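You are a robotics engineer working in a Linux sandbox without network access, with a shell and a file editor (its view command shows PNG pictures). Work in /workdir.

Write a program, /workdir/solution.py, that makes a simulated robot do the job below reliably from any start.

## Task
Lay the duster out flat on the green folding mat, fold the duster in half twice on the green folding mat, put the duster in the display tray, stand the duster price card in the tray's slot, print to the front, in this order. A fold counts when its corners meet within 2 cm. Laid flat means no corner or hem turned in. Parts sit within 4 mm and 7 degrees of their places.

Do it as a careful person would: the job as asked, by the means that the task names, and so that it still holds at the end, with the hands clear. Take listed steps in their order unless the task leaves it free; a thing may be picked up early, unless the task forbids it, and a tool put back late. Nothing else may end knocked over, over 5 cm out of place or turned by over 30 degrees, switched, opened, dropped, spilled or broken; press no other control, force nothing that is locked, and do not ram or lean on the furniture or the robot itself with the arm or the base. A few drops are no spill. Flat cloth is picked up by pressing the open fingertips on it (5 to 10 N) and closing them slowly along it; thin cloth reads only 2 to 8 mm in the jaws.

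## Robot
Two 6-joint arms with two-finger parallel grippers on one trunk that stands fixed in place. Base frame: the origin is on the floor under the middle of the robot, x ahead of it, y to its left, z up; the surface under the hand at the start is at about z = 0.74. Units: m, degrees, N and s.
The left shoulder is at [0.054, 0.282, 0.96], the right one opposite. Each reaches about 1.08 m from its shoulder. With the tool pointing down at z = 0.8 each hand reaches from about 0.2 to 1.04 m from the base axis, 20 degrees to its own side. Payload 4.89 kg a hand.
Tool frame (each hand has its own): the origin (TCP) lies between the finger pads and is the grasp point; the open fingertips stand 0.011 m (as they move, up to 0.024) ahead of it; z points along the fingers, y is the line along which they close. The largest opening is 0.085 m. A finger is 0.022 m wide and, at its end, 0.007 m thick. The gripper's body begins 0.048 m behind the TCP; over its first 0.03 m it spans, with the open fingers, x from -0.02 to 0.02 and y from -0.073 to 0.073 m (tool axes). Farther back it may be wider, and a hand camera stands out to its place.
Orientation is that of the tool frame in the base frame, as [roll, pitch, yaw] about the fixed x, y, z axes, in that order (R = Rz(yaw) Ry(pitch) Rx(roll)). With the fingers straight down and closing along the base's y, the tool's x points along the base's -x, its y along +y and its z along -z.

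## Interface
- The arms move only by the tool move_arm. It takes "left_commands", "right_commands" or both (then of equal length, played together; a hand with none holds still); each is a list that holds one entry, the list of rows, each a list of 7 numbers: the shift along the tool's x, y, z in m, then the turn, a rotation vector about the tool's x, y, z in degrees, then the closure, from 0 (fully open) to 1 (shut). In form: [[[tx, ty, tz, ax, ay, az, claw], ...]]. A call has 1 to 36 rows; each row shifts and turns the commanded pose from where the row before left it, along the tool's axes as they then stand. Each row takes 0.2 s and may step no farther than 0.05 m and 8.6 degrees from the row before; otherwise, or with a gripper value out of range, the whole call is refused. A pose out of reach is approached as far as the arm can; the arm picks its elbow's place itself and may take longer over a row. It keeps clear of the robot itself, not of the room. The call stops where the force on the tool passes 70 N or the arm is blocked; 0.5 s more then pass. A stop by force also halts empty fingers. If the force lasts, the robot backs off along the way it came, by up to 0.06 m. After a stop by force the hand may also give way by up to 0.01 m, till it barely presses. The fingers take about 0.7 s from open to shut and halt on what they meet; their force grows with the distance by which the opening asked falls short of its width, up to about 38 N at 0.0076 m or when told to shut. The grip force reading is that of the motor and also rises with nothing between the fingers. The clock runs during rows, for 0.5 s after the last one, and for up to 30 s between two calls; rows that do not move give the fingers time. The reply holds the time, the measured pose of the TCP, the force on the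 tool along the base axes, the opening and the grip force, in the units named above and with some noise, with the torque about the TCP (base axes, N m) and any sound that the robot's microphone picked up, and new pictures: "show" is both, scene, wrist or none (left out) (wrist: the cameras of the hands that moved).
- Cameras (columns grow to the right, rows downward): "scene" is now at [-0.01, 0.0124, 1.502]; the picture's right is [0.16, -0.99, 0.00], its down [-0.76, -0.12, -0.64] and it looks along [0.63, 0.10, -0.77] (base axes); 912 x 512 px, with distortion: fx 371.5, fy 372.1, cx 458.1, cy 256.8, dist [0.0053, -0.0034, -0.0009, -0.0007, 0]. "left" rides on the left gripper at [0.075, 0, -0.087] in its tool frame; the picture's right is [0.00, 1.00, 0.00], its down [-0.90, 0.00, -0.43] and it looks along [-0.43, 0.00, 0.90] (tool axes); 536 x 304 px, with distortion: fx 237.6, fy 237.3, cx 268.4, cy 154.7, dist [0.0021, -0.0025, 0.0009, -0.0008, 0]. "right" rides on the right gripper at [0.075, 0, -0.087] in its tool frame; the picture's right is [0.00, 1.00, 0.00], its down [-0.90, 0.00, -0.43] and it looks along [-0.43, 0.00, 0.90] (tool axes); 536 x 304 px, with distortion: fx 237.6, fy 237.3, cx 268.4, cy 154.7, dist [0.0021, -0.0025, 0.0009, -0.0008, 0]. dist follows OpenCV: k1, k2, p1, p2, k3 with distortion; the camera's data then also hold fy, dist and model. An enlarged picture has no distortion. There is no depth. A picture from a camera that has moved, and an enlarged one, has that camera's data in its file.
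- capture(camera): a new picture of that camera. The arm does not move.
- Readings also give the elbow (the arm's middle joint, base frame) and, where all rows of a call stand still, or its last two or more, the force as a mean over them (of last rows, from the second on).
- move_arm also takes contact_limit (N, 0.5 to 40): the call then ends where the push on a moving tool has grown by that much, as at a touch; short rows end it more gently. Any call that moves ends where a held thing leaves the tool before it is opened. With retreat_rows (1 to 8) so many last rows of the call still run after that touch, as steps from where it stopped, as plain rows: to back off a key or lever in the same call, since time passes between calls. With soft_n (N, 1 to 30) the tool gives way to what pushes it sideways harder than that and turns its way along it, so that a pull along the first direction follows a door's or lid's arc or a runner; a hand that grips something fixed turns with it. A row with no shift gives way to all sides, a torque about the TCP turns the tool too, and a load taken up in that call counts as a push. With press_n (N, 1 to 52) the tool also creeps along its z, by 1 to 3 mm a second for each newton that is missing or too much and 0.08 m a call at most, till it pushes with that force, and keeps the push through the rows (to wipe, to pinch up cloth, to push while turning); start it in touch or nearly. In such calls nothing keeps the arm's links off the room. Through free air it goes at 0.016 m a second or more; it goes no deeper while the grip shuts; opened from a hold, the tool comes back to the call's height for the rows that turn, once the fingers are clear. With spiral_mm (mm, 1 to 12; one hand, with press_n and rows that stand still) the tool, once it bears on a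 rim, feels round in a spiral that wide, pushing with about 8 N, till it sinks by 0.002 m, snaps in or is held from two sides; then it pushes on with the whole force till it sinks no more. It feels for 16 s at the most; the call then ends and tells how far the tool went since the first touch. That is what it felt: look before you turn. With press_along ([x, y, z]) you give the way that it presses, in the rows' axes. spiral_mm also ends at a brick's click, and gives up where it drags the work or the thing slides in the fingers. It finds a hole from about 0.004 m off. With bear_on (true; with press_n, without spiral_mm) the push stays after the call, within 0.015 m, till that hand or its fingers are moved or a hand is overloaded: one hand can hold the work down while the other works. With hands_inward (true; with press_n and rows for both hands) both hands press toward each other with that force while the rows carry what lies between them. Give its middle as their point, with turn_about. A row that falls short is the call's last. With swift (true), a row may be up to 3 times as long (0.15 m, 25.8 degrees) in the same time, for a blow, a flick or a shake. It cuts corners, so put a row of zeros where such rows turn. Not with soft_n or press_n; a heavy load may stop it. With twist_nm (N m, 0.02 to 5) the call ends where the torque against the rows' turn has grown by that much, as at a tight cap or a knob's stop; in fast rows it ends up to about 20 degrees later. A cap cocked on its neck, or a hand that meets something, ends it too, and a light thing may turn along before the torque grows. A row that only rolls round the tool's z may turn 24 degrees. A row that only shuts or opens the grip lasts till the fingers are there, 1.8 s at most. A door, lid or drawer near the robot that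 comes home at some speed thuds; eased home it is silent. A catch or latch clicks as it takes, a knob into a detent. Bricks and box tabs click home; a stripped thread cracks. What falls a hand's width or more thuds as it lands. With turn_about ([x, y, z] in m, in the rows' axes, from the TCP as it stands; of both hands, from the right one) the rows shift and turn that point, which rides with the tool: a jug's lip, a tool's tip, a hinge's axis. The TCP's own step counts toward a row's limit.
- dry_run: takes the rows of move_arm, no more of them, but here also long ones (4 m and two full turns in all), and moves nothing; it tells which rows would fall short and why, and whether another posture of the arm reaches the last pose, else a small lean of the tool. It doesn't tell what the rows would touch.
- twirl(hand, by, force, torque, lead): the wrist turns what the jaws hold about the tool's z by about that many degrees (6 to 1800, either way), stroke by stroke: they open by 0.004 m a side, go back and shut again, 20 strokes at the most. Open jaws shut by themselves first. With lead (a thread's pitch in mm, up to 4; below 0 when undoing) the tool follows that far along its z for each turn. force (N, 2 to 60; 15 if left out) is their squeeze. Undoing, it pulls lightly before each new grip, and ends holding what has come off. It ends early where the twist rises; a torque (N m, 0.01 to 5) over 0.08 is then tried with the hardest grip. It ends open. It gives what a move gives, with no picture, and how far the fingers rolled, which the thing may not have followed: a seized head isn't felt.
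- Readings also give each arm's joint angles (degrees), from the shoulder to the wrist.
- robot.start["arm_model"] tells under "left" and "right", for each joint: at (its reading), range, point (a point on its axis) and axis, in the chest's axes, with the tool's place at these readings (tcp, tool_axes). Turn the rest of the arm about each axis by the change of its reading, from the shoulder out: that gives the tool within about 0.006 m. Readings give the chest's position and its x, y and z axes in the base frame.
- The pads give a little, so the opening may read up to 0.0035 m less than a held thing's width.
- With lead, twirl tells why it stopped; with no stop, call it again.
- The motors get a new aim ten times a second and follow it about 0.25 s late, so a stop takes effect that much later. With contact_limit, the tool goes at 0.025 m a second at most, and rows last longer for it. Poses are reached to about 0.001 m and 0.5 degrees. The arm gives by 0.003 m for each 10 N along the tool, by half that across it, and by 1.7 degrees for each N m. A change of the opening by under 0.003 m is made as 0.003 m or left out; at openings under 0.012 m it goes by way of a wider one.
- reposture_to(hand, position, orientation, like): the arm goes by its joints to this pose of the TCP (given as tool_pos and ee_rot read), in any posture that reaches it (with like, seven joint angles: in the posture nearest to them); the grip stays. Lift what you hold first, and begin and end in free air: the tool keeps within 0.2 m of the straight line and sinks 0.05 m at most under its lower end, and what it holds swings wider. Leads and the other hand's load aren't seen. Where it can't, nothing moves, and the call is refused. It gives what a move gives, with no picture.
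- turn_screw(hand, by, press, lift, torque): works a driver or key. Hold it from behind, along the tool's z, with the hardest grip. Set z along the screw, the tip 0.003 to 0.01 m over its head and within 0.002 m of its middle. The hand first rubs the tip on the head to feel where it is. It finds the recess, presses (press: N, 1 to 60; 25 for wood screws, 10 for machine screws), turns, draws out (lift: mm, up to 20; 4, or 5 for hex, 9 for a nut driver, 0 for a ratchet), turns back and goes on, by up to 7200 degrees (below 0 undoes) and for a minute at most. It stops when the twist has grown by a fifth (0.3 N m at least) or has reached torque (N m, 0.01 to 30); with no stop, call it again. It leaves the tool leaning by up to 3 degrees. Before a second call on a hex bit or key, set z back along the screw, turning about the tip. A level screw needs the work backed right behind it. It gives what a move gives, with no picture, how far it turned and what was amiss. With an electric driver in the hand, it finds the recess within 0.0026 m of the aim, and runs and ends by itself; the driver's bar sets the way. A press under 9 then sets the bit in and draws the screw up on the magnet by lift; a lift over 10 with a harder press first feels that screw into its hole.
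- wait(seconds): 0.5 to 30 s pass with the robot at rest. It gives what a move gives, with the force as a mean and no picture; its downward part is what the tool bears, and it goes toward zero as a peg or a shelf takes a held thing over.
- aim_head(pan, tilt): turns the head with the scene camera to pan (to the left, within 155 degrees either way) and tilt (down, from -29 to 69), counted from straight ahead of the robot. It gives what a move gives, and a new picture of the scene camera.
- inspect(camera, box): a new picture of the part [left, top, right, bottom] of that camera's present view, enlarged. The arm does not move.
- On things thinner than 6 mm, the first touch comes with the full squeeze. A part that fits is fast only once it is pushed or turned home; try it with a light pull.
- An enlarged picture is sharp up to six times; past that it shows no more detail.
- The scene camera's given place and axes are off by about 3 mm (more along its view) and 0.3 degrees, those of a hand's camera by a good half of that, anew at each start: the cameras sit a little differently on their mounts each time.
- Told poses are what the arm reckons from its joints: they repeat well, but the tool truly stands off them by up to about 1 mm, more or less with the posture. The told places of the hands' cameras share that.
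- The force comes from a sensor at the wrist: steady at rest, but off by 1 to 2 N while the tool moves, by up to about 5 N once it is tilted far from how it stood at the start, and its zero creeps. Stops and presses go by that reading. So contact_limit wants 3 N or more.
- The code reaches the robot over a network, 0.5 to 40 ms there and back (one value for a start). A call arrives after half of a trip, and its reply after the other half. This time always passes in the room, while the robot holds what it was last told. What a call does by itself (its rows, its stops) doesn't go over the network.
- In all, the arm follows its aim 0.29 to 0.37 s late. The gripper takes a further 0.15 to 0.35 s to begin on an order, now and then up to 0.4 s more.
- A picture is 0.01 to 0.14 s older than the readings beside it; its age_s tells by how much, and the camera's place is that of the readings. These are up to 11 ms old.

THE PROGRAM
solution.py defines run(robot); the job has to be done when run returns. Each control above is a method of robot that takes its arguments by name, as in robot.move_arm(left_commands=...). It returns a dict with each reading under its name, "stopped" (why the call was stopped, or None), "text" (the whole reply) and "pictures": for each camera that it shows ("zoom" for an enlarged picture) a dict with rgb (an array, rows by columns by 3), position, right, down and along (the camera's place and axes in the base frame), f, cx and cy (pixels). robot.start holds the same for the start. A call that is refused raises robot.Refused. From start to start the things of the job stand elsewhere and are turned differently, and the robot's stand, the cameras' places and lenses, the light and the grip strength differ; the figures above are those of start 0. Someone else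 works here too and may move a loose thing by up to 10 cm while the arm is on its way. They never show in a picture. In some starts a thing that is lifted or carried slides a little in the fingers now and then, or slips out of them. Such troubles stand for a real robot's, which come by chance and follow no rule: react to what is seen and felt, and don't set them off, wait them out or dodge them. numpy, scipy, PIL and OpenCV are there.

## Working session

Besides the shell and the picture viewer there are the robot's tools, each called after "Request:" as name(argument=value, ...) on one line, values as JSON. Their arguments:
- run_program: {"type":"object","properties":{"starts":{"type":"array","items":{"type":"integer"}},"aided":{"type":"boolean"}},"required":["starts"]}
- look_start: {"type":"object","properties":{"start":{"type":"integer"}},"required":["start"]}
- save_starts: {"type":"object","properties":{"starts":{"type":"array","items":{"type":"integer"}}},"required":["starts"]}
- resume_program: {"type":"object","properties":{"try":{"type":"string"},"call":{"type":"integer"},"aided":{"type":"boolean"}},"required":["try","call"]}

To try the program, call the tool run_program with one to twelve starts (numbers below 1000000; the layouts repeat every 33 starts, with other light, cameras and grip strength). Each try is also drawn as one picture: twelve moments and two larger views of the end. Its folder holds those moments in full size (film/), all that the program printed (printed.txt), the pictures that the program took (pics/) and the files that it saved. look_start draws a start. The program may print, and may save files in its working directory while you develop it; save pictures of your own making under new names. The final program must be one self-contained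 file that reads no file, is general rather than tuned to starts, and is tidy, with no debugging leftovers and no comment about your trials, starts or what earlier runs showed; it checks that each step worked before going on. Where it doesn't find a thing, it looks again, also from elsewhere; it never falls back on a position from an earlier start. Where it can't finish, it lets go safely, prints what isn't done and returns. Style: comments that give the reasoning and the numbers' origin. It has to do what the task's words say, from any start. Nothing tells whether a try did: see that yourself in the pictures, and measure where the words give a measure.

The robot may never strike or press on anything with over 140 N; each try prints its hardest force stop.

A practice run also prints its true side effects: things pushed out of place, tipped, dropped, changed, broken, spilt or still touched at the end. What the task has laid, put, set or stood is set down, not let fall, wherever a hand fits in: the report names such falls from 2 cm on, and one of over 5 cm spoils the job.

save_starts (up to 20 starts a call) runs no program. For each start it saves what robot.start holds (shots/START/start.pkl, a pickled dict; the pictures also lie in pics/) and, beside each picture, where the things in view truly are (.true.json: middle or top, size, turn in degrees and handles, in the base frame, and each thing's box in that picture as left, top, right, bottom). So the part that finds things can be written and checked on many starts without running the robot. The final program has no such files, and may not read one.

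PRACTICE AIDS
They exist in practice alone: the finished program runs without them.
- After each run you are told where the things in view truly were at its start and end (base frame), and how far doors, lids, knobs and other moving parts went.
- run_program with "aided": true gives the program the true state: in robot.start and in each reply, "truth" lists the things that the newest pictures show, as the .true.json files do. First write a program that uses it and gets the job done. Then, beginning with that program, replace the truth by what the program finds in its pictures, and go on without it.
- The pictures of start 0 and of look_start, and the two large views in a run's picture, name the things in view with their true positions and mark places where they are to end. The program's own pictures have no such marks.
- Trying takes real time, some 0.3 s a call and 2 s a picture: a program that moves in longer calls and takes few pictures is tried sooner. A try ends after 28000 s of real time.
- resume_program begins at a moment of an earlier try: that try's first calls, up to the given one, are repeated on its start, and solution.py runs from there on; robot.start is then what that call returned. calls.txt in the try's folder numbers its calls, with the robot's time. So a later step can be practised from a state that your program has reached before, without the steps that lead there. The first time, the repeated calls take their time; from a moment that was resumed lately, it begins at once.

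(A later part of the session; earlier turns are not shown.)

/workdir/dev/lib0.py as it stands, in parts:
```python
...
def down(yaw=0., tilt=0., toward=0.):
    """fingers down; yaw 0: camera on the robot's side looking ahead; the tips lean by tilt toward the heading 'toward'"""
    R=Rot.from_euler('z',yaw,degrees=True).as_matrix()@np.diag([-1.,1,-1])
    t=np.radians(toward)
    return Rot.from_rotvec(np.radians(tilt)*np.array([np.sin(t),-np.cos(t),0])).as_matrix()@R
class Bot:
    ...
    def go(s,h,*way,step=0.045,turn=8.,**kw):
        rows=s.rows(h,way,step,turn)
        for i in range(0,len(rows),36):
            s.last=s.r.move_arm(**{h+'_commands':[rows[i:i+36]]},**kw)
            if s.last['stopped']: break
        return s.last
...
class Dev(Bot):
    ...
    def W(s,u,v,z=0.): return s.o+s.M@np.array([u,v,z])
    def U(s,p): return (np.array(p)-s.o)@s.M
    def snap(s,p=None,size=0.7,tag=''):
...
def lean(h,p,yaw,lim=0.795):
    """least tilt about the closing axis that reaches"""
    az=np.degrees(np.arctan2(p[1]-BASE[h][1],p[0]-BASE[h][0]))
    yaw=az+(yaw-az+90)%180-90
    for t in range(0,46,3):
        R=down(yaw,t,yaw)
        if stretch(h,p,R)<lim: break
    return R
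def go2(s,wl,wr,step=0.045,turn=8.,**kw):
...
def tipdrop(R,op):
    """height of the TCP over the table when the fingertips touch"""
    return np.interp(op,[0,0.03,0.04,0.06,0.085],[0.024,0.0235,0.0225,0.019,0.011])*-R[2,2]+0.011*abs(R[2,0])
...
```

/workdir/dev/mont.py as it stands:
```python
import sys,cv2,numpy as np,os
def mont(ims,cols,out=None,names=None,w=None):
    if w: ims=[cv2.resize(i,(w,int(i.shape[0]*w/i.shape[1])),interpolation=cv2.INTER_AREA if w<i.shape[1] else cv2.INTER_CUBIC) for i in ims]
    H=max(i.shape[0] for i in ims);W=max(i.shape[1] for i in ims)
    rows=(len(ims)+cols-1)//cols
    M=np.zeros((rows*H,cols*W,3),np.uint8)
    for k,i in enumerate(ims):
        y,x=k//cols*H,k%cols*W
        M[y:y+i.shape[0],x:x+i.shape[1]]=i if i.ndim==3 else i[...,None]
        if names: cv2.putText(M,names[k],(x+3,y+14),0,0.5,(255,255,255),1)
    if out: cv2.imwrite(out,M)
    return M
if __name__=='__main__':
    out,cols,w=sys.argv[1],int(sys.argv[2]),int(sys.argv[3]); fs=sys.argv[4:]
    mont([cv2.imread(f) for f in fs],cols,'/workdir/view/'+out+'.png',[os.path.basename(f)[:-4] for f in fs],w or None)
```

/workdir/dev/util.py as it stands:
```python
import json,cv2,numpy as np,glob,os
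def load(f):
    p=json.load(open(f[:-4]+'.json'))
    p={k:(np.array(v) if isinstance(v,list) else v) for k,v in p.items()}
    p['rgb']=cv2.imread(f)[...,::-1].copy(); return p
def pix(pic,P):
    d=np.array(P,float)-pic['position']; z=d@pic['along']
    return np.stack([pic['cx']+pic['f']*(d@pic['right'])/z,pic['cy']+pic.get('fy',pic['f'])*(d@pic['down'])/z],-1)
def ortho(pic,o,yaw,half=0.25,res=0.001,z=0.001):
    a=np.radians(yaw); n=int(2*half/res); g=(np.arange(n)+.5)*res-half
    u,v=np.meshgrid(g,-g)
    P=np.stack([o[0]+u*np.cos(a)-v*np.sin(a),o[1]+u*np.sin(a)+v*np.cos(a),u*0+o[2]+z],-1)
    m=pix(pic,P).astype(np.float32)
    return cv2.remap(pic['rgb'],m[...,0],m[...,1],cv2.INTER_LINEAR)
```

View /workdir/view/a.png

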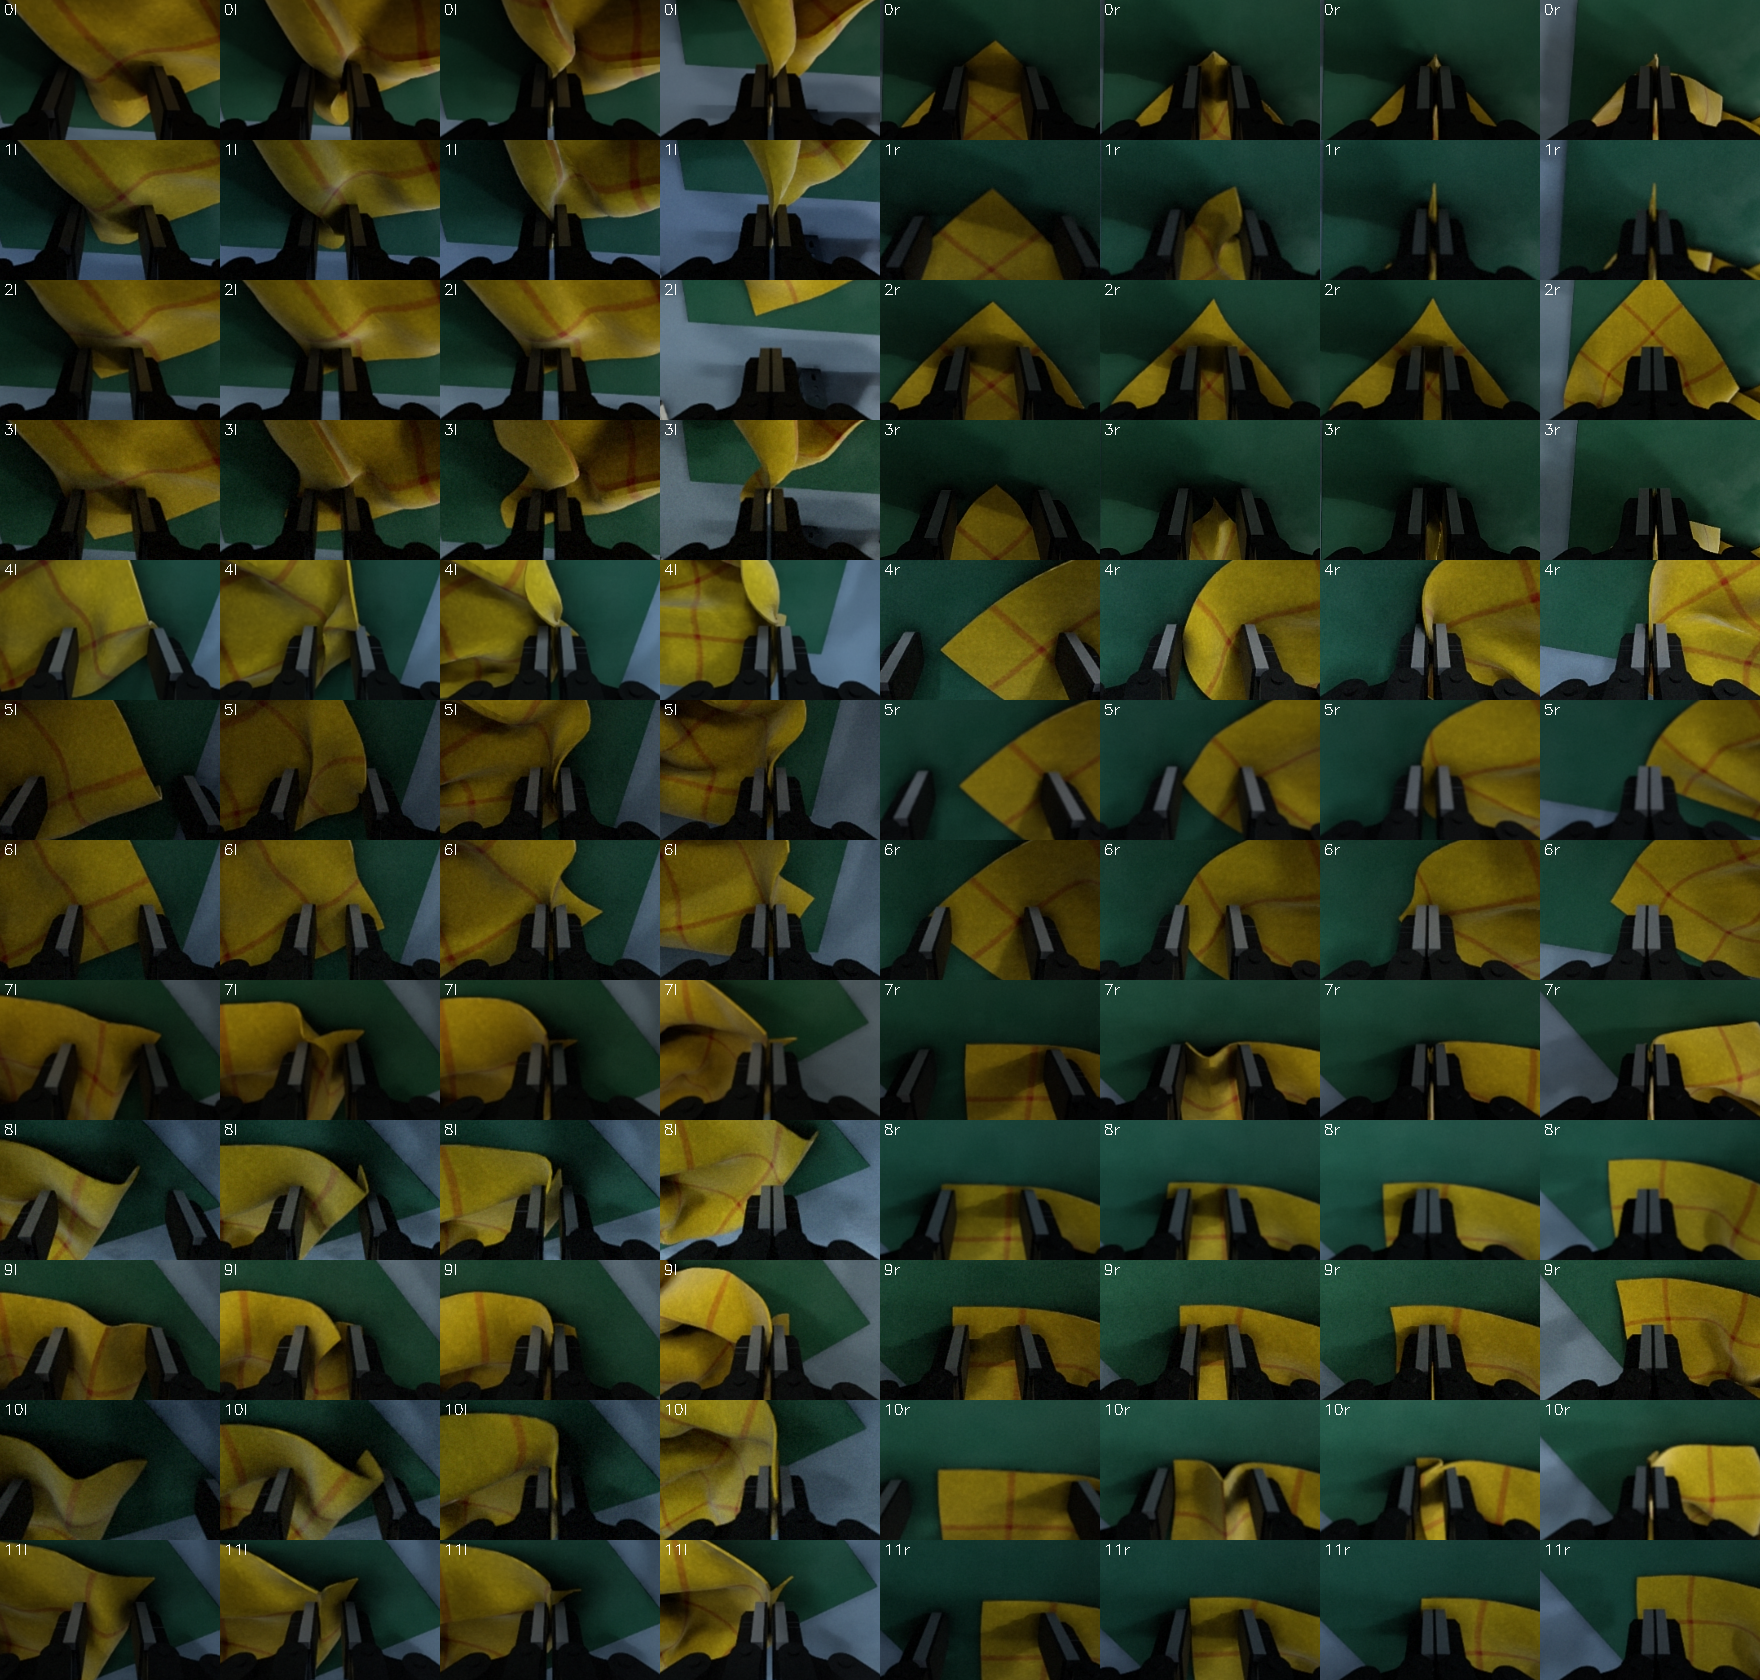

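```bash
cd /workdir; cat >> dev/lib0.py <<'E'
import builtins,time
def print(*a):
    with open('log.txt','a') as f: builtins.print(*a,file=f)
KEY=[0.6879,0.6194,0.5483,0.5367,0.615,0.6611,0.6908,0.507,0.503,0.5389,0.5223,0.6351]
def variant(robot): return int(np.argmin(abs(np.array(KEY)-robot.start['left_tool_pos'][0])))
dirn=lambda a:np.array([np.cos(np.radians(a)),np.sin(np.radians(a)),0])
def ang(v): return np.degrees(np.arctan2(v[1],v[0]))
def rot(axis,deg): return Rot.from_rotvec(np.array(axis,float)*np.radians(deg)).as_matrix()
Z=np.array([0,0,1.]); H=('left','right')
def multi(s,ways,**kw):
    if len(ways)==2: return s.go2(ways['left'],ways['right'],**kw)
    (h,w),=ways.items(); r=s.go(h,*w,**kw)
    if r['stopped']: print('STOP',r['stopped'][:100])
    return r
Bot.multi=multi
def grab(s,P,Rs,op=0.055,F=7,n=4,show='none',zup=0.0):
    c=1-op/0.085
    at=lambda h,z:[P[h][0],P[h][1],0.742+tipdrop(Rs[h],op)+z]
    s.multi({h:[(at(h,0.08),Rs[h],c),(at(h,0.025),Rs[h]),(at(h,0.002+zup),Rs[h],c,2)] for h in P})
    t=s.last['t']
    s.multi({h:[(None,None,c,3),(None,None,1,n),(None,None,1,2)] for h in P},press_n=F,show=show)
    print('grab',round(s.last['t']-t,1),[(s.last[h+'_grip_width'],s.last[h+'_grasp_force'],s.last[h+'_contact_force'][2],s.last[h+'_tool_pos'][2]) for h in P])
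Dev.grab=grab
def park(s): s.go2([([0.55,0.5,1.0],down(0))],[([0.5,-0.35,1.0],down(0))])
Dev.park=park
def layout0(b,du=0.025,vend=0.105):
    oc=np.array(b.T['duster']['own_corners'])
    P={};Rs={}
    for h,i,bis in(('left',3,5),('right',2,192)):
        P[h]=oc[i]+0.018*dirn(bis+b.yaw); Rs[h]=lean(h,P[h]+[0,0,0.02],bis+b.yaw,0.805)
    b.grab(P,Rs)
    S={'left':-1,'right':1}
    Re={h:lean(h,b.W(du+S[h]*0.135,vend,0.03),b.yaw+90-S[h]*45,0.80) for h in H}
    def at(v,z,w): return {h:[(b.W(du+S[h]*w,v,z),Re[h])] for h in H}
    b.multi({h:[(P[h]+[0,0,0.10],Rs[h])] for h in H},step=0.03)
    b.multi(at(-0.05,0.38,0.125),step=0.04)
    b.multi(at(-0.28,0.38,0.135),step=0.04); print([(b.last[h+'_grip_width'],b.last[h+'_contact_force']) for h in H])
    b.multi({h:at(-0.28,0.07,0.135)[h]+at(-0.15,0.045,0.135)[h] for h in H},step=0.04)
    b.multi({h:at(vend-0.02,0.04,0.135)[h]+at(vend,0.028,0.135)[h] for h in H},step=0.03); print([(b.last[h+'_grip_width'],b.last[h+'_contact_force']) for h in H])
    b.multi({h:[(None,None,0.4,1),(b.W(du+S[h]*0.135,vend,0.10),None)] for h in H})
    b.park()
E
cat > dev/e6.py <<'E'
VAR=[('perp',.02,0,0),('perp',.02,90,0),('perp',.02,45,0),('perp',.012,0,0),('perp',.012,45,0),('perp',.012,90,0),
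('edgev',.012,0,0),('edgev',.012,0,35),('edgeu',.012,0,0),('perp',.02,45,40),('perp',.02,0,40),('mid',.012,0,20)]
def run(robot):
    b=Dev(robot); t=time.time(); k=variant(robot); kind,d,yw,roll=VAR[k]; print(k,VAR[k])
    layout0(b)
    b.snap(size=0.62)
    oc=b.oc.copy(); oc[:,2]=0.742; cen=oc.mean(0)
    eu=oc[2]+oc[1]-oc[0]-oc[3]; eu/=np.linalg.norm(eu); ev=np.cross(Z,eu)
    S={'left':-1,'right':1}; src={'left':oc[3],'right':oc[2]}; dst={'left':oc[0],'right':oc[1]}
    P={};Rs={};Q={};Re={}; op=0.06
    for h in (H if kind!='mid' else ['left']):
        s=S[h]
        if kind=='perp':
            off=-(s*eu+ev)*d/2**.5; yaw=ang(off); op=0.055
        elif kind=='edgev': off=-(s*eu+ev)*d; yaw=ang(eu)
        elif kind=='edgeu': off=-(s*eu+ev)*d; yaw=ang(ev)
        else: src[h]=(oc[2]+oc[3])/2; dst[h]=(oc[0]+oc[1])/2; off=-ev*d; yaw=ang(eu)
        P[h]=src[h]+off; Rs[h]=lean(h,P[h]+[0,0,0.02],yaw,0.81)
        Q[h]=dst[h]+off-2*(off@ev)*ev
        Re[h]=rot(eu,roll)@rot(Z,-s*yw)@Rs[h]
    b.grab(P,Rs,op)
    ways={}
    for h in P:
        rv=Rot.from_matrix(Re[h]@Rs[h].T).as_rotvec(); w=[]
        for a in np.linspace(0,1,15)[1:]:
            p=P[h]+(Q[h]-P[h])*(1-np.cos(np.pi*a))/2+Z*(0.025+0.012*a+0.10*np.sin(np.pi*a))
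            w.append((p,Rot.from_rotvec(rv*a).as_matrix()@Rs[h]))
        ways[h]=w
    b.multi(ways,show='wrist'); print([(b.last[h+'_grip_width'],b.last[h+'_contact_force']) for h in P])
    b.multi({h:[(None,None,0.6,1),(Q[h]+Z*0.12,None)] for h in P})
    b.park()
    b.snap(size=0.62)
    print('gaps',b.U(b.oc[3])-b.U(b.oc[0]),b.U(b.oc[2])-b.U(b.oc[1]),'t',b.last['t'],'real',time.time()-t)
E
cat dev/lib0.py dev/e6.py > solution.py; cat > dev/last.py <<'E'
import sys; sys.path.insert(0,'/workdir/dev')
from util import *
from mont import mont
def runs(n=None):
    ds=sorted(glob.glob('/workdir/runs/*_*')); n=n or os.path.basename(ds[-1])[:3]
    return sorted([d for d in ds if os.path.basename(d).startswith(f'{int(n):03d}_')],key=lambda d:int(''.join(c for c in d.split('start')[-1].split('_')[0] if c.isdigit())))
def matof(d):
    s=int(d.split('start')[-1].split('_')[0])%33
    for t in json.load(open(f'/workdir/shots/{s}/pics/000_scene.true.json'))['things']:
        if t['name']=='green folding mat': return t['top'],t['yaw']
def zooms(d): return sorted(glob.glob(d+'/pics/*_zoom.png'))
def logf(d):
    f=glob.glob(d+'/**/log.txt',recursive=True); return open(f[0]).read() if f else ''
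E
```

```text
(no output)
```

Request:
run_program(starts=[33,66,99,132,165,198,231,264,297,330,363,396], aided=true)

```text
start 33: the program ran to its end; ended at 54 s after 16 calls; force stops 0; side effects: none; picture: runs/011_start33/film.png
truly, at the start (base frame, m): duster middle [0.859, 0.192, 0.759], its own corners [[0.842, 0.275, 0.743], [0.771, 0.186, 0.743], [0.803, 0.039, 0.743], [0.993, 0.248, 0.743]], 41% lying open; green folding mat top [0.776, 0.206, 0.742], turned -135.0 degrees; tray top [0.497, 0.005, 0.744], turned -135.0 degrees; duster price card middle [0.64, -0.088, 0.782], turned -139.0 degrees; card stand middle [0.641, -0.089, 0.752], turned -139.0 degrees; travel bottle middle [0.893, 0.493, 0.793], turned -163.0 degrees; display tray middle [0.502, 0.001, 0.765], turned -135.0 degrees; price ticket middle [0.981, 0.447, 0.808], turned -135.0 degrees; travel bottle middle [0.936, 0.556, 0.793], turned -150.0 degrees
truly, at the end (base frame, m): duster middle [0.677, 0.305, 0.746], its own corners [[0.78, 0.43, 0.745], [0.537, 0.226, 0.743], [0.549, 0.221, 0.745], [0.764, 0.438, 0.744]], 45% lying open; green folding mat top [0.776, 0.206, 0.742], turned -135.0 degrees; tray top [0.497, 0.005, 0.744], turned -135.0 degrees; duster price card middle [0.64, -0.088, 0.782], turned -139.0 degrees; card stand middle [0.641, -0.089, 0.752], turned -139.0 degrees; travel bottle middle [0.893, 0.493, 0.793], turned -163.0 degrees; display tray middle [0.502, 0.001, 0.765], turned -135.0 degrees; travel bottle middle [0.936, 0.556, 0.793], turned -150.0 degrees

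start 66: the program ran to its end; ended at 56 s after 16 calls; force stops 0; side effects: none; picture: runs/011_start66/film.png
truly, at the start (base frame, m): duster middle [0.859, 0.192, 0.759], its own corners [[0.842, 0.275, 0.743], [0.771, 0.186, 0.743], [0.803, 0.039, 0.743], [0.993, 0.248, 0.743]], 41% lying open; green folding mat top [0.776, 0.206, 0.742], turned -135.0 degrees; tray top [0.497, 0.005, 0.744], turned -135.0 degrees; duster price card middle [0.64, -0.088, 0.782], turned -139.0 degrees; card stand middle [0.641, -0.089, 0.752], turned -139.0 degrees; display tray middle [0.502, 0.001, 0.765], turned -135.0 degrees; travel bottle middle [0.893, 0.493, 0.793], turned -163.0 degrees; price ticket middle [0.981, 0.447, 0.808], turned -135.0 degrees
truly, at the end (base frame, m): duster middle [0.685, 0.295, 0.749], its own corners [[0.777, 0.427, 0.744], [0.538, 0.219, 0.743], [0.561, 0.204, 0.745], [0.803, 0.396, 0.749]], 36% lying open; green folding mat top [0.776, 0.206, 0.742], turned -135.0 degrees; tray top [0.497, 0.005, 0.744], turned -135.0 degrees; duster price card middle [0.64, -0.088, 0.782], turned -139.0 degrees; card stand middle [0.641, -0.089, 0.752], turned -139.0 degrees; travel bottle middle [0.893, 0.493, 0.793], turned -163.0 degrees; display tray middle [0.502, 0.001, 0.765], turned -135.0 degrees; travel bottle middle [0.936, 0.556, 0.793], turned -150.0 degrees

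start 99: the program ran to its end; ended at 50 s after 16 calls; force stops 0; side effects: none; picture: runs/011_start99/film.png
truly, at the start (base frame, m): duster middle [0.859, 0.192, 0.759], its own corners [[0.842, 0.275, 0.743], [0.771, 0.186, 0.743], [0.803, 0.039, 0.743], [0.993, 0.248, 0.743]], 41% lying open; green folding mat top [0.776, 0.206, 0.742], turned -135.0 degrees; tray top [0.497, 0.005, 0.744], turned -135.0 degrees; duster price card middle [0.64, -0.088, 0.782], turned -139.0 degrees; card stand middle [0.641, -0.089, 0.752], turned -139.0 degrees; display tray middle [0.502, 0.001, 0.765], turned -135.0 degrees
truly, at the end (base frame, m): duster middle [0.745, 0.219, 0.745], its own corners [[0.764, 0.435, 0.746], [0.532, 0.22, 0.743], [0.738, 0.002, 0.751], [0.946, 0.213, 0.748]], 87% lying open; green folding mat top [0.776, 0.206, 0.742], turned -135.0 degrees; tray top [0.497, 0.005, 0.744], turned -135.0 degrees; duster price card middle [0.64, -0.088, 0.782], turned -139.0 degrees; card stand middle [0.641, -0.089, 0.752], turned -139.0 degrees; travel bottle middle [0.893, 0.493, 0.793], turned -163.0 degrees; display tray middle [0.502, 0.001, 0.765], turned -135.0 degrees; travel bottle middle [0.936, 0.556, 0.793], turned -150.0 degrees

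start 132: the program ran to its end; ended at 57 s after 16 calls; force stops 0; side effects: none; picture: runs/011_start132/film.png
truly, at the start (base frame, m): duster middle [0.859, 0.192, 0.759], its own corners [[0.842, 0.275, 0.743], [0.771, 0.186, 0.743], [0.803, 0.039, 0.743], [0.993, 0.248, 0.743]], 41% lying open; green folding mat top [0.776, 0.206, 0.742], turned -135.0 degrees; tray top [0.497, 0.005, 0.744], turned -135.0 degrees; duster price card middle [0.64, -0.088, 0.782], turned -139.0 degrees; card stand middle [0.641, -0.089, 0.752], turned -139.0 degrees; display tray middle [0.502, 0.001, 0.765], turned -135.0 degrees
truly, at the end (base frame, m): duster middle [0.671, 0.303, 0.747], its own corners [[0.771, 0.428, 0.744], [0.535, 0.217, 0.743], [0.535, 0.219, 0.755], [0.765, 0.422, 0.747]], 44% lying open; green folding mat top [0.776, 0.206, 0.742], turned -135.0 degrees; tray top [0.497, 0.005, 0.744], turned -135.0 degrees; duster price card middle [0.64, -0.088, 0.782], turned -139.0 degrees; card stand middle [0.641, -0.089, 0.752], turned -139.0 degrees; travel bottle middle [0.893, 0.493, 0.793], turned -163.0 degrees; display tray middle [0.502, 0.001, 0.765], turned -135.0 degrees; travel bottle middle [0.936, 0.556, 0.793], turned -150.0 degrees

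start 165: the program ran to its end; ended at 45 s after 16 calls; force stops 0; side effects: none; picture: runs/011_start165/film.png
truly, at the start (base frame, m): duster middle [0.859, 0.192, 0.759], its own corners [[0.842, 0.275, 0.743], [0.771, 0.186, 0.743], [0.803, 0.039, 0.743], [0.993, 0.248, 0.743]], 41% lying open; green folding mat top [0.776, 0.206, 0.742], turned -135.0 degrees; tray top [0.497, 0.005, 0.744], turned -135.0 degrees; duster price card middle [0.64, -0.088, 0.782], turned -139.0 degrees; card stand middle [0.641, -0.089, 0.752], turned -139.0 degrees; display tray middle [0.502, 0.001, 0.765], turned -135.0 degrees; travel bottle middle [0.893, 0.493, 0.793], turned -163.0 degrees; price ticket middle [0.981, 0.447, 0.808], turned -135.0 degrees; travel bottle middle [0.936, 0.556, 0.793], turned -150.0 degrees
truly, at the end (base frame, m): duster middle [0.864, 0.188, 0.761], its own corners [[0.843, 0.275, 0.743], [0.771, 0.187, 0.743], [0.81, 0.036, 0.743], [1.001, 0.259, 0.755]], 37% lying open; green folding mat top [0.776, 0.206, 0.742], turned -135.0 degrees; tray top [0.497, 0.005, 0.744], turned -135.0 degrees; duster price card middle [0.64, -0.088, 0.782], turned -139.0 degrees; card stand middle [0.641, -0.089, 0.752], turned -139.0 degrees; travel bottle middle [0.893, 0.493, 0.793], turned -163.0 degrees; display tray middle [0.502, 0.001, 0.765], turned -135.0 degrees; travel bottle middle [0.936, 0.556, 0.793], turned -150.0 degrees

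start 198: the program ran to its end; ended at 47 s after 16 calls; force stops 0; side effects: none; picture: runs/011_start198/film.png
truly, at the start (base frame, m): duster middle [0.859, 0.192, 0.759], its own corners [[0.842, 0.275, 0.743], [0.771, 0.186, 0.743], [0.803, 0.039, 0.743], [0.993, 0.248, 0.743]], 41% lying open; green folding mat top [0.776, 0.206, 0.742], turned -135.0 degrees; tray top [0.497, 0.005, 0.744], turned -135.0 degrees; duster price card middle [0.64, -0.088, 0.782], turned -139.0 degrees; card stand middle [0.641, -0.089, 0.752], turned -139.0 degrees; display tray middle [0.502, 0.001, 0.765], turned -135.0 degrees; travel bottle middle [0.893, 0.493, 0.793], turned -163.0 degrees; price ticket middle [0.981, 0.447, 0.808], turned -135.0 degrees; travel bottle middle [0.936, 0.556, 0.793], turned -150.0 degrees
truly, at the end (base frame, m): duster middle [0.743, 0.217, 0.745], its own corners [[0.764, 0.434, 0.746], [0.532, 0.219, 0.743], [0.726, 0.001, 0.745], [0.942, 0.209, 0.743]], 88% lying open; green folding mat top [0.776, 0.206, 0.742], turned -135.0 degrees; tray top [0.497, 0.005, 0.744], turned -135.0 degrees; duster price card middle [0.64, -0.088, 0.782], turned -139.0 degrees; card stand middle [0.641, -0.089, 0.752], turned -139.0 degrees; travel bottle middle [0.893, 0.493, 0.793], turned -163.0 degrees; display tray middle [0.502, 0.001, 0.765], turned -135.0 degrees; travel bottle middle [0.936, 0.556, 0.793], turned -150.0 degrees

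start 231: the program ran to its end; ended at 50 s after 16 calls; force stops 0; side effects: none; picture: runs/011_start231/film.png
truly, at the start (base frame, m): duster middle [0.859, 0.192, 0.759], its own corners [[0.842, 0.275, 0.743], [0.771, 0.186, 0.743], [0.803, 0.039, 0.743], [0.993, 0.248, 0.743]], 41% lying open; green folding mat top [0.776, 0.206, 0.742], turned -135.0 degrees; tray top [0.497, 0.005, 0.744], turned -135.0 degrees; duster price card middle [0.64, -0.088, 0.782], turned -139.0 degrees; travel bottle middle [0.893, 0.493, 0.793], turned -163.0 degrees; card stand middle [0.641, -0.089, 0.752], turned -139.0 degrees; price ticket middle [0.981, 0.447, 0.808], turned -135.0 degrees; travel bottle middle [0.936, 0.556, 0.793], turned -150.0 degrees; display tray middle [0.502, 0.001, 0.765], turned -135.0 degrees; price ticket middle [1.042, 0.508, 0.808], turned -135.0 degrees; travel bottle middle [0.999, 0.599, 0.793], turned -95.0 degrees
truly, at the end (base frame, m): duster middle [0.68, 0.294, 0.748], its own corners [[0.762, 0.423, 0.743], [0.547, 0.193, 0.743], [0.558, 0.201, 0.754], [0.788, 0.409, 0.746]], 40% lying open; green folding mat top [0.776, 0.206, 0.742], turned -135.0 degrees; tray top [0.497, 0.005, 0.744], turned -135.0 degrees; duster price card middle [0.64, -0.088, 0.782], turned -139.0 degrees; card stand middle [0.641, -0.089, 0.752], turned -139.0 degrees; travel bottle middle [0.893, 0.493, 0.793], turned -163.0 degrees; display tray middle [0.502, 0.001, 0.765], turned -135.0 degrees; travel bottle middle [0.936, 0.556, 0.793], turned -150.0 degrees

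start 264: the program ran to its end; ended at 52 s after 16 calls; force stops 0; side effects: none; picture: runs/011_start264/film.png
truly, at the start (base frame, m): duster middle [0.859, 0.192, 0.759], its own corners [[0.842, 0.275, 0.743], [0.771, 0.186, 0.743], [0.803, 0.039, 0.743], [0.993, 0.248, 0.743]], 41% lying open; green folding mat top [0.776, 0.206, 0.742], turned -135.0 degrees; tray top [0.497, 0.005, 0.744], turned -135.0 degrees; duster price card middle [0.64, -0.088, 0.782], turned -139.0 degrees; card stand middle [0.641, -0.089, 0.752], turned -139.0 degrees; display tray middle [0.502, 0.001, 0.765], turned -135.0 degrees
truly, at the end (base frame, m): duster middle [0.687, 0.288, 0.747], its own corners [[0.763, 0.423, 0.743], [0.547, 0.193, 0.743], [0.586, 0.193, 0.762], [0.785, 0.414, 0.746]], 43% lying open; green folding mat top [0.776, 0.206, 0.742], turned -135.0 degrees; tray top [0.497, 0.005, 0.744], turned -135.0 degrees; duster price card middle [0.64, -0.088, 0.782], turned -139.0 degrees; card stand middle [0.641, -0.089, 0.752], turned -139.0 degrees; travel bottle middle [0.893, 0.493, 0.793], turned -163.0 degrees; display tray middle [0.502, 0.001, 0.765], turned -135.0 degrees; travel bottle middle [0.936, 0.556, 0.793], turned -150.0 degrees

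start 297: the program ran to its end; ended at 53 s after 16 calls; force stops 0; side effects: none; picture: runs/011_start297/film.png
truly, at the start (base frame, m): duster middle [0.859, 0.192, 0.759], its own corners [[0.842, 0.275, 0.743], [0.771, 0.186, 0.743], [0.803, 0.039, 0.743], [0.993, 0.248, 0.743]], 41% lying open; green folding mat top [0.776, 0.206, 0.742], turned -135.0 degrees; tray top [0.497, 0.005, 0.744], turned -135.0 degrees; duster price card middle [0.64, -0.088, 0.782], turned -139.0 degrees; card stand middle [0.641, -0.089, 0.752], turned -139.0 degrees; display tray middle [0.502, 0.001, 0.765], turned -135.0 degrees
truly, at the end (base frame, m): duster middle [0.667, 0.308, 0.745], its own corners [[0.771, 0.436, 0.743], [0.535, 0.225, 0.743], [0.52, 0.214, 0.75], [0.775, 0.381, 0.752]], 42% lying open; green folding mat top [0.776, 0.206, 0.742], turned -135.0 degrees; tray top [0.497, 0.005, 0.744], turned -135.0 degrees; duster price card middle [0.64, -0.088, 0.782], turned -139.0 degrees; card stand middle [0.641, -0.089, 0.752], turned -139.0 degrees; travel bottle middle [0.893, 0.493, 0.793], turned -163.0 degrees; display tray middle [0.502, 0.001, 0.765], turned -135.0 degrees; travel bottle middle [0.936, 0.556, 0.793], turned -150.0 degrees

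start 330: the program ran to its end; ended at 47 s after 16 calls; force stops 0; side effects: none; picture: runs/011_start330/film.png
truly, at the start (base frame, m): duster middle [0.859, 0.192, 0.759], its own corners [[0.842, 0.275, 0.743], [0.771, 0.186, 0.743], [0.803, 0.039, 0.743], [0.993, 0.248, 0.743]], 41% lying open; green folding mat top [0.776, 0.206, 0.742], turned -135.0 degrees; tray top [0.497, 0.005, 0.744], turned -135.0 degrees; duster price card middle [0.64, -0.088, 0.782], turned -139.0 degrees; card stand middle [0.641, -0.089, 0.752], turned -139.0 degrees; display tray middle [0.502, 0.001, 0.765], turned -135.0 degrees
truly, at the end (base frame, m): duster middle [0.722, 0.275, 0.75], its own corners [[0.764, 0.436, 0.745], [0.532, 0.221, 0.743], [0.816, 0.137, 0.747], [0.793, 0.421, 0.743]], 60% lying open; green folding mat top [0.776, 0.206, 0.742], turned -135.0 degrees; tray top [0.497, 0.005, 0.744], turned -135.0 degrees; duster price card middle [0.64, -0.088, 0.782], turned -139.0 degrees; card stand middle [0.641, -0.089, 0.752], turned -139.0 degrees; travel bottle middle [0.893, 0.493, 0.793], turned -163.0 degrees; display tray middle [0.502, 0.001, 0.765], turned -135.0 degrees; travel bottle middle [0.936, 0.556, 0.793], turned -150.0 degrees

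start 363: the program ran to its end; ended at 63 s after 16 calls; force stops 0; side effects: none; picture: runs/011_start363/film.png
truly, at the start (base frame, m): duster middle [0.859, 0.192, 0.759], its own corners [[0.842, 0.275, 0.743], [0.771, 0.186, 0.743], [0.803, 0.039, 0.743], [0.993, 0.248, 0.743]], 41% lying open; green folding mat top [0.776, 0.206, 0.742], turned -135.0 degrees; tray top [0.497, 0.005, 0.744], turned -135.0 degrees; duster price card middle [0.64, -0.088, 0.782], turned -139.0 degrees; card stand middle [0.641, -0.089, 0.752], turned -139.0 degrees; display tray middle [0.502, 0.001, 0.765], turned -135.0 degrees
truly, at the end (base frame, m): duster middle [0.688, 0.29, 0.746], its own corners [[0.772, 0.432, 0.746], [0.535, 0.223, 0.743], [0.558, 0.203, 0.753], [0.789, 0.404, 0.749]], 42% lying open; green folding mat top [0.776, 0.206, 0.742], turned -135.0 degrees; tray top [0.497, 0.005, 0.744], turned -135.0 degrees; duster price card middle [0.64, -0.088, 0.782], turned -139.0 degrees; card stand middle [0.641, -0.089, 0.752], turned -139.0 degrees; travel bottle middle [0.893, 0.493, 0.793], turned -163.0 degrees; display tray middle [0.502, 0.001, 0.765], turned -135.0 degrees; travel bottle middle [0.936, 0.556, 0.793], turned -150.0 degrees

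start 396: the program ran to its end; ended at 41 s after 16 calls; force stops 0; side effects: none; picture: runs/011_start396/film.png
truly, at the start (base frame, m): duster middle [0.859, 0.192, 0.759], its own corners [[0.842, 0.275, 0.743], [0.771, 0.186, 0.743], [0.803, 0.039, 0.743], [0.993, 0.248, 0.743]], 41% lying open; green folding mat top [0.776, 0.206, 0.742], turned -135.0 degrees; tray top [0.497, 0.005, 0.744], turned -135.0 degrees; duster price card middle [0.64, -0.088, 0.782], turned -139.0 degrees; card stand middle [0.641, -0.089, 0.752], turned -139.0 degrees; display tray middle [0.502, 0.001, 0.765], turned -135.0 degrees; travel bottle middle [0.893, 0.493, 0.793], turned -163.0 degrees; price ticket middle [0.981, 0.447, 0.808], turned -135.0 degrees; travel bottle middle [0.936, 0.556, 0.793], turned -150.0 degrees
truly, at the end (base frame, m): duster middle [0.693, 0.27, 0.747], its own corners [[0.761, 0.431, 0.746], [0.534, 0.221, 0.743], [0.634, 0.183, 0.745], [0.749, 0.259, 0.75]], 45% lying open; green folding mat top [0.776, 0.206, 0.742], turned -135.0 degrees; tray top [0.497, 0.005, 0.744], turned -135.0 degrees; duster price card middle [0.64, -0.088, 0.782], turned -139.0 degrees; card stand middle [0.641, -0.089, 0.752], turned -139.0 degrees; travel bottle middle [0.893, 0.493, 0.793], turned -163.0 degrees; display tray middle [0.502, 0.001, 0.765], turned -135.0 degrees; travel bottle middle [0.936, 0.556, 0.793], turned -150.0 degrees
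```

```bash
cd /workdir; python3 - <<'E'
import sys; sys.path.insert(0,'/workdir/dev')
from last import *
ims=[];nm=[]
for k,d in enumerate(runs()):
    L=logf(d).splitlines()
    print('\n'.join(L) if k==0 else '\n'.join(l for l in L if l.startswith(('STOP','gaps',' open')) or l==L[0]))
    for f in zooms(d)[:2]: ims.append(ortho(load(f),*matof(d),half=0.21,res=0.0014)[...,::-1]); nm.append(str(k))
mont(ims,6,'view/a.png',nm)
E
```

```text
0 ('perp', 0.02, 0, 0)
grab 9.2 [(0.0028, 10.2, 8.5, 0.7684), (0.0028, 39.5, 6.2, 0.7671)]
[(0.0028, [-0.5, -0.9, -0.5]), (0.0028, [0.9, 0.5, 0.6])]
[(0.0028, [-1.0, 0.2, 1.2]), (0.0028, [0.1, 0.8, 0.0])]
 open 0.89 top 0.023 [-0.157 -0.17   0.004] [ 0.159 -0.183  0.001] [0.174 0.116 0.004] [-0.118  0.114  0.001] [0.286 0.316 0.299 0.292]
grab 8.6 [(0.0028, 7.2, 6.9, 0.7675), (0.0036, 4.8, 6.7, 0.766)]
[(0.0041, [-6.7, -6.8, 0.2]), (0.0041, [7.5, 6.9, 0.4])]
 open 0.45 top 0.023 [-0.161 -0.156  0.003] [ 0.155 -0.183  0.001] [ 0.15  -0.171  0.003] [-0.156 -0.173  0.002] [0.018 0.317 0.013 0.305]
gaps [ 0.006 -0.017 -0.001] [-0.005  0.012  0.002] t 53.8 real 192.7034935951233
1 ('perp', 0.02, 90, 0)
 open 0.88 top 0.023 [-0.153 -0.17   0.004] [ 0.163 -0.182  0.001] [0.175 0.117 0.012] [-0.116  0.112  0.001] [0.284 0.316 0.299 0.291]
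 open 0.36 top 0.036 [-0.157 -0.156  0.002] [ 0.159 -0.177  0.001] [ 0.153 -0.151  0.003] [-0.153 -0.115  0.007] [0.041 0.317 0.028 0.309]
gaps [0.004 0.04  0.005] [-0.006  0.027  0.002] t 55.8 real 194.96816277503967
2 ('perp', 0.02, 45, 0)
 open 0.87 top 0.021 [-0.153 -0.17   0.004] [ 0.163 -0.182  0.001] [0.168 0.12  0.008] [-0.117  0.112  0.001] [0.285 0.316 0.303 0.285]
STOP stopped in row 4 (right hand): the held thing left the tool; the commanded pose is now the measured 
 open 0.87 top 0.02 [-0.153 -0.17   0.004] [ 0.163 -0.182  0.001] [0.171 0.117 0.009] [-0.125  0.115  0.006] [0.287 0.316 0.3   0.296]
gaps [0.028 0.286 0.002] [0.008 0.3   0.008] t 49.5 real 147.43256974220276
3 ('perp', 0.012, 0, 0)
 open 0.88 top 0.023 [-0.152 -0.17   0.004] [ 0.165 -0.182  0.001] [0.168 0.122 0.021] [-0.116  0.113  0.001] [0.286 0.317 0.305 0.284]
 open 0.44 top 0.023 [-0.153 -0.161  0.002] [ 0.163 -0.178  0.001] [ 0.161 -0.18   0.013] [-0.145 -0.161  0.005] [0.009 0.317 0.012 0.307]
gaps [0.008 0.    0.003] [-0.001 -0.001  0.012] t 57.1 real 176.79339981079102
4 ('perp', 0.012, 45, 0)
STOP stopped in row 4 (left hand): the held thing left the tool; the commanded pose is now the measured o
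 open 0.38 top 0.065 [-0.096 -0.001  0.001] [0.017 0.01  0.001] [0.099 0.14  0.001] [-0.173  0.129  0.001] [0.152 0.114 0.154 0.272]
STOP stopped in row 3 (right hand): the held thing left the tool; the commanded pose is now the measured 
 open 0.37 top 0.065 [-0.096 -0.001  0.001] [0.017 0.01  0.001] [0.096 0.144 0.001] [-0.197  0.122  0.013] [0.159 0.114 0.156 0.294]
gaps [-0.1    0.123  0.012] [0.079 0.134 0.   ] t 44.6 real 106.32774925231934
5 ('perp', 0.012, 90, 0)
 open 0.88 top 0.024 [-0.153 -0.17   0.004] [ 0.163 -0.182  0.001] [0.18  0.11  0.003] [-0.119  0.115  0.001] [0.286 0.316 0.292 0.299]
STOP stopped in row 4 (right hand): the held thing left the tool; the commanded pose is now the measured 
 open 0.88 top 0.024 [-0.153 -0.17   0.004] [ 0.163 -0.182  0.001] [0.18  0.11  0.003] [-0.12   0.115  0.001] [0.287 0.316 0.292 0.3  ]
gaps [ 0.033  0.285 -0.003] [0.017 0.291 0.002] t 47.4 real 143.79436564445496
6 ('edgev', 0.012, 0, 0)
 open 0.89 top 0.024 [-0.153 -0.172  0.004] [ 0.163 -0.183  0.001] [0.173 0.115 0.012] [-0.115  0.11   0.001] [0.284 0.317 0.299 0.289]
 open 0.4 top 0.027 [-0.144 -0.163  0.001] [ 0.171 -0.153  0.001] [ 0.158 -0.151  0.012] [-0.152 -0.135  0.004] [0.03  0.315 0.017 0.31 ]
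gaps [-0.008  0.028  0.003] [-0.013  0.002  0.011] t 49.8 real 168.46132397651672
7 ('edgev', 0.012, 0, 35)
 open 0.89 top 0.022 [-0.153 -0.17   0.004] [ 0.163 -0.183  0.001] [0.175 0.115 0.015] [-0.116  0.11   0.001] [0.283 0.317 0.298 0.292]
 open 0.43 top 0.033 [-0.144 -0.163  0.001] [ 0.171 -0.153  0.001] [ 0.144 -0.125  0.02 ] [-0.153 -0.141  0.004] [0.024 0.316 0.043 0.298]
gaps [-0.009  0.022  0.003] [-0.028  0.028  0.019] t 52.3 real 171.87767243385315
8 ('edgeu', 0.012, 0, 0)
 open 0.87 top 0.024 [-0.159 -0.166  0.005] [ 0.157 -0.184  0.001] [0.173 0.116 0.018] [-0.113  0.113  0.001] [0.283 0.317 0.301 0.286]
 open 0.42 top 0.02 [-0.159 -0.166  0.001] [ 0.157 -0.184  0.001] [ 0.175 -0.187  0.008] [-0.123 -0.124  0.01 ] [0.056 0.317 0.02  0.305]
gaps [0.036 0.042 0.009] [ 0.018 -0.003  0.007] t 53.5 real 161.7493486404419
9 ('perp', 0.02, 45, 40)
 open 0.89 top 0.025 [-0.154 -0.171  0.004] [ 0.162 -0.183  0.001] [0.177 0.112 0.011] [-0.115  0.111  0.001] [0.285 0.316 0.296 0.293]
STOP stopped in row 5 (right hand): the held thing left the tool; the commanded pose is now the measured 
 open 0.6 top 0.037 [-0.154 -0.171  0.003] [ 0.162 -0.183  0.001] [0.021 0.077 0.005] [-0.164 -0.14   0.001] [0.033 0.316 0.296 0.285]
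gaps [-0.01   0.031 -0.002] [-0.141  0.26   0.004] t 47.4 real 145.9963240623474
10 ('perp', 0.02, 0, 40)
 open 0.88 top 0.021 [-0.155 -0.17   0.004] [ 0.161 -0.184  0.001] [0.167 0.12  0.01 ] [-0.115  0.111  0.001] [0.284 0.316 0.304 0.282]
 open 0.42 top 0.024 [-0.157 -0.163  0.004] [ 0.158 -0.182  0.001] [ 0.156 -0.152  0.011] [-0.149 -0.131  0.007] [0.033 0.316 0.032 0.306]
gaps [0.008 0.032 0.003] [-0.002  0.03   0.01 ] t 62.6 real 188.49028658866882
11 ('mid', 0.012, 0, 20)
 open 0.88 top 0.023 [-0.153 -0.17   0.004] [ 0.163 -0.182  0.001] [0.176 0.114 0.011] [-0.117  0.11   0.001] [0.283 0.316 0.297 0.294]
 open 0.45 top 0.031 [-0.148 -0.17   0.004] [ 0.161 -0.182  0.001] [ 0.117 -0.084  0.003] [-0.018 -0.057  0.008] [0.172 0.309 0.107 0.138]
gaps [0.13  0.113 0.004] [-0.044  0.098  0.002] t 40.7 real 130.3580060005188
```

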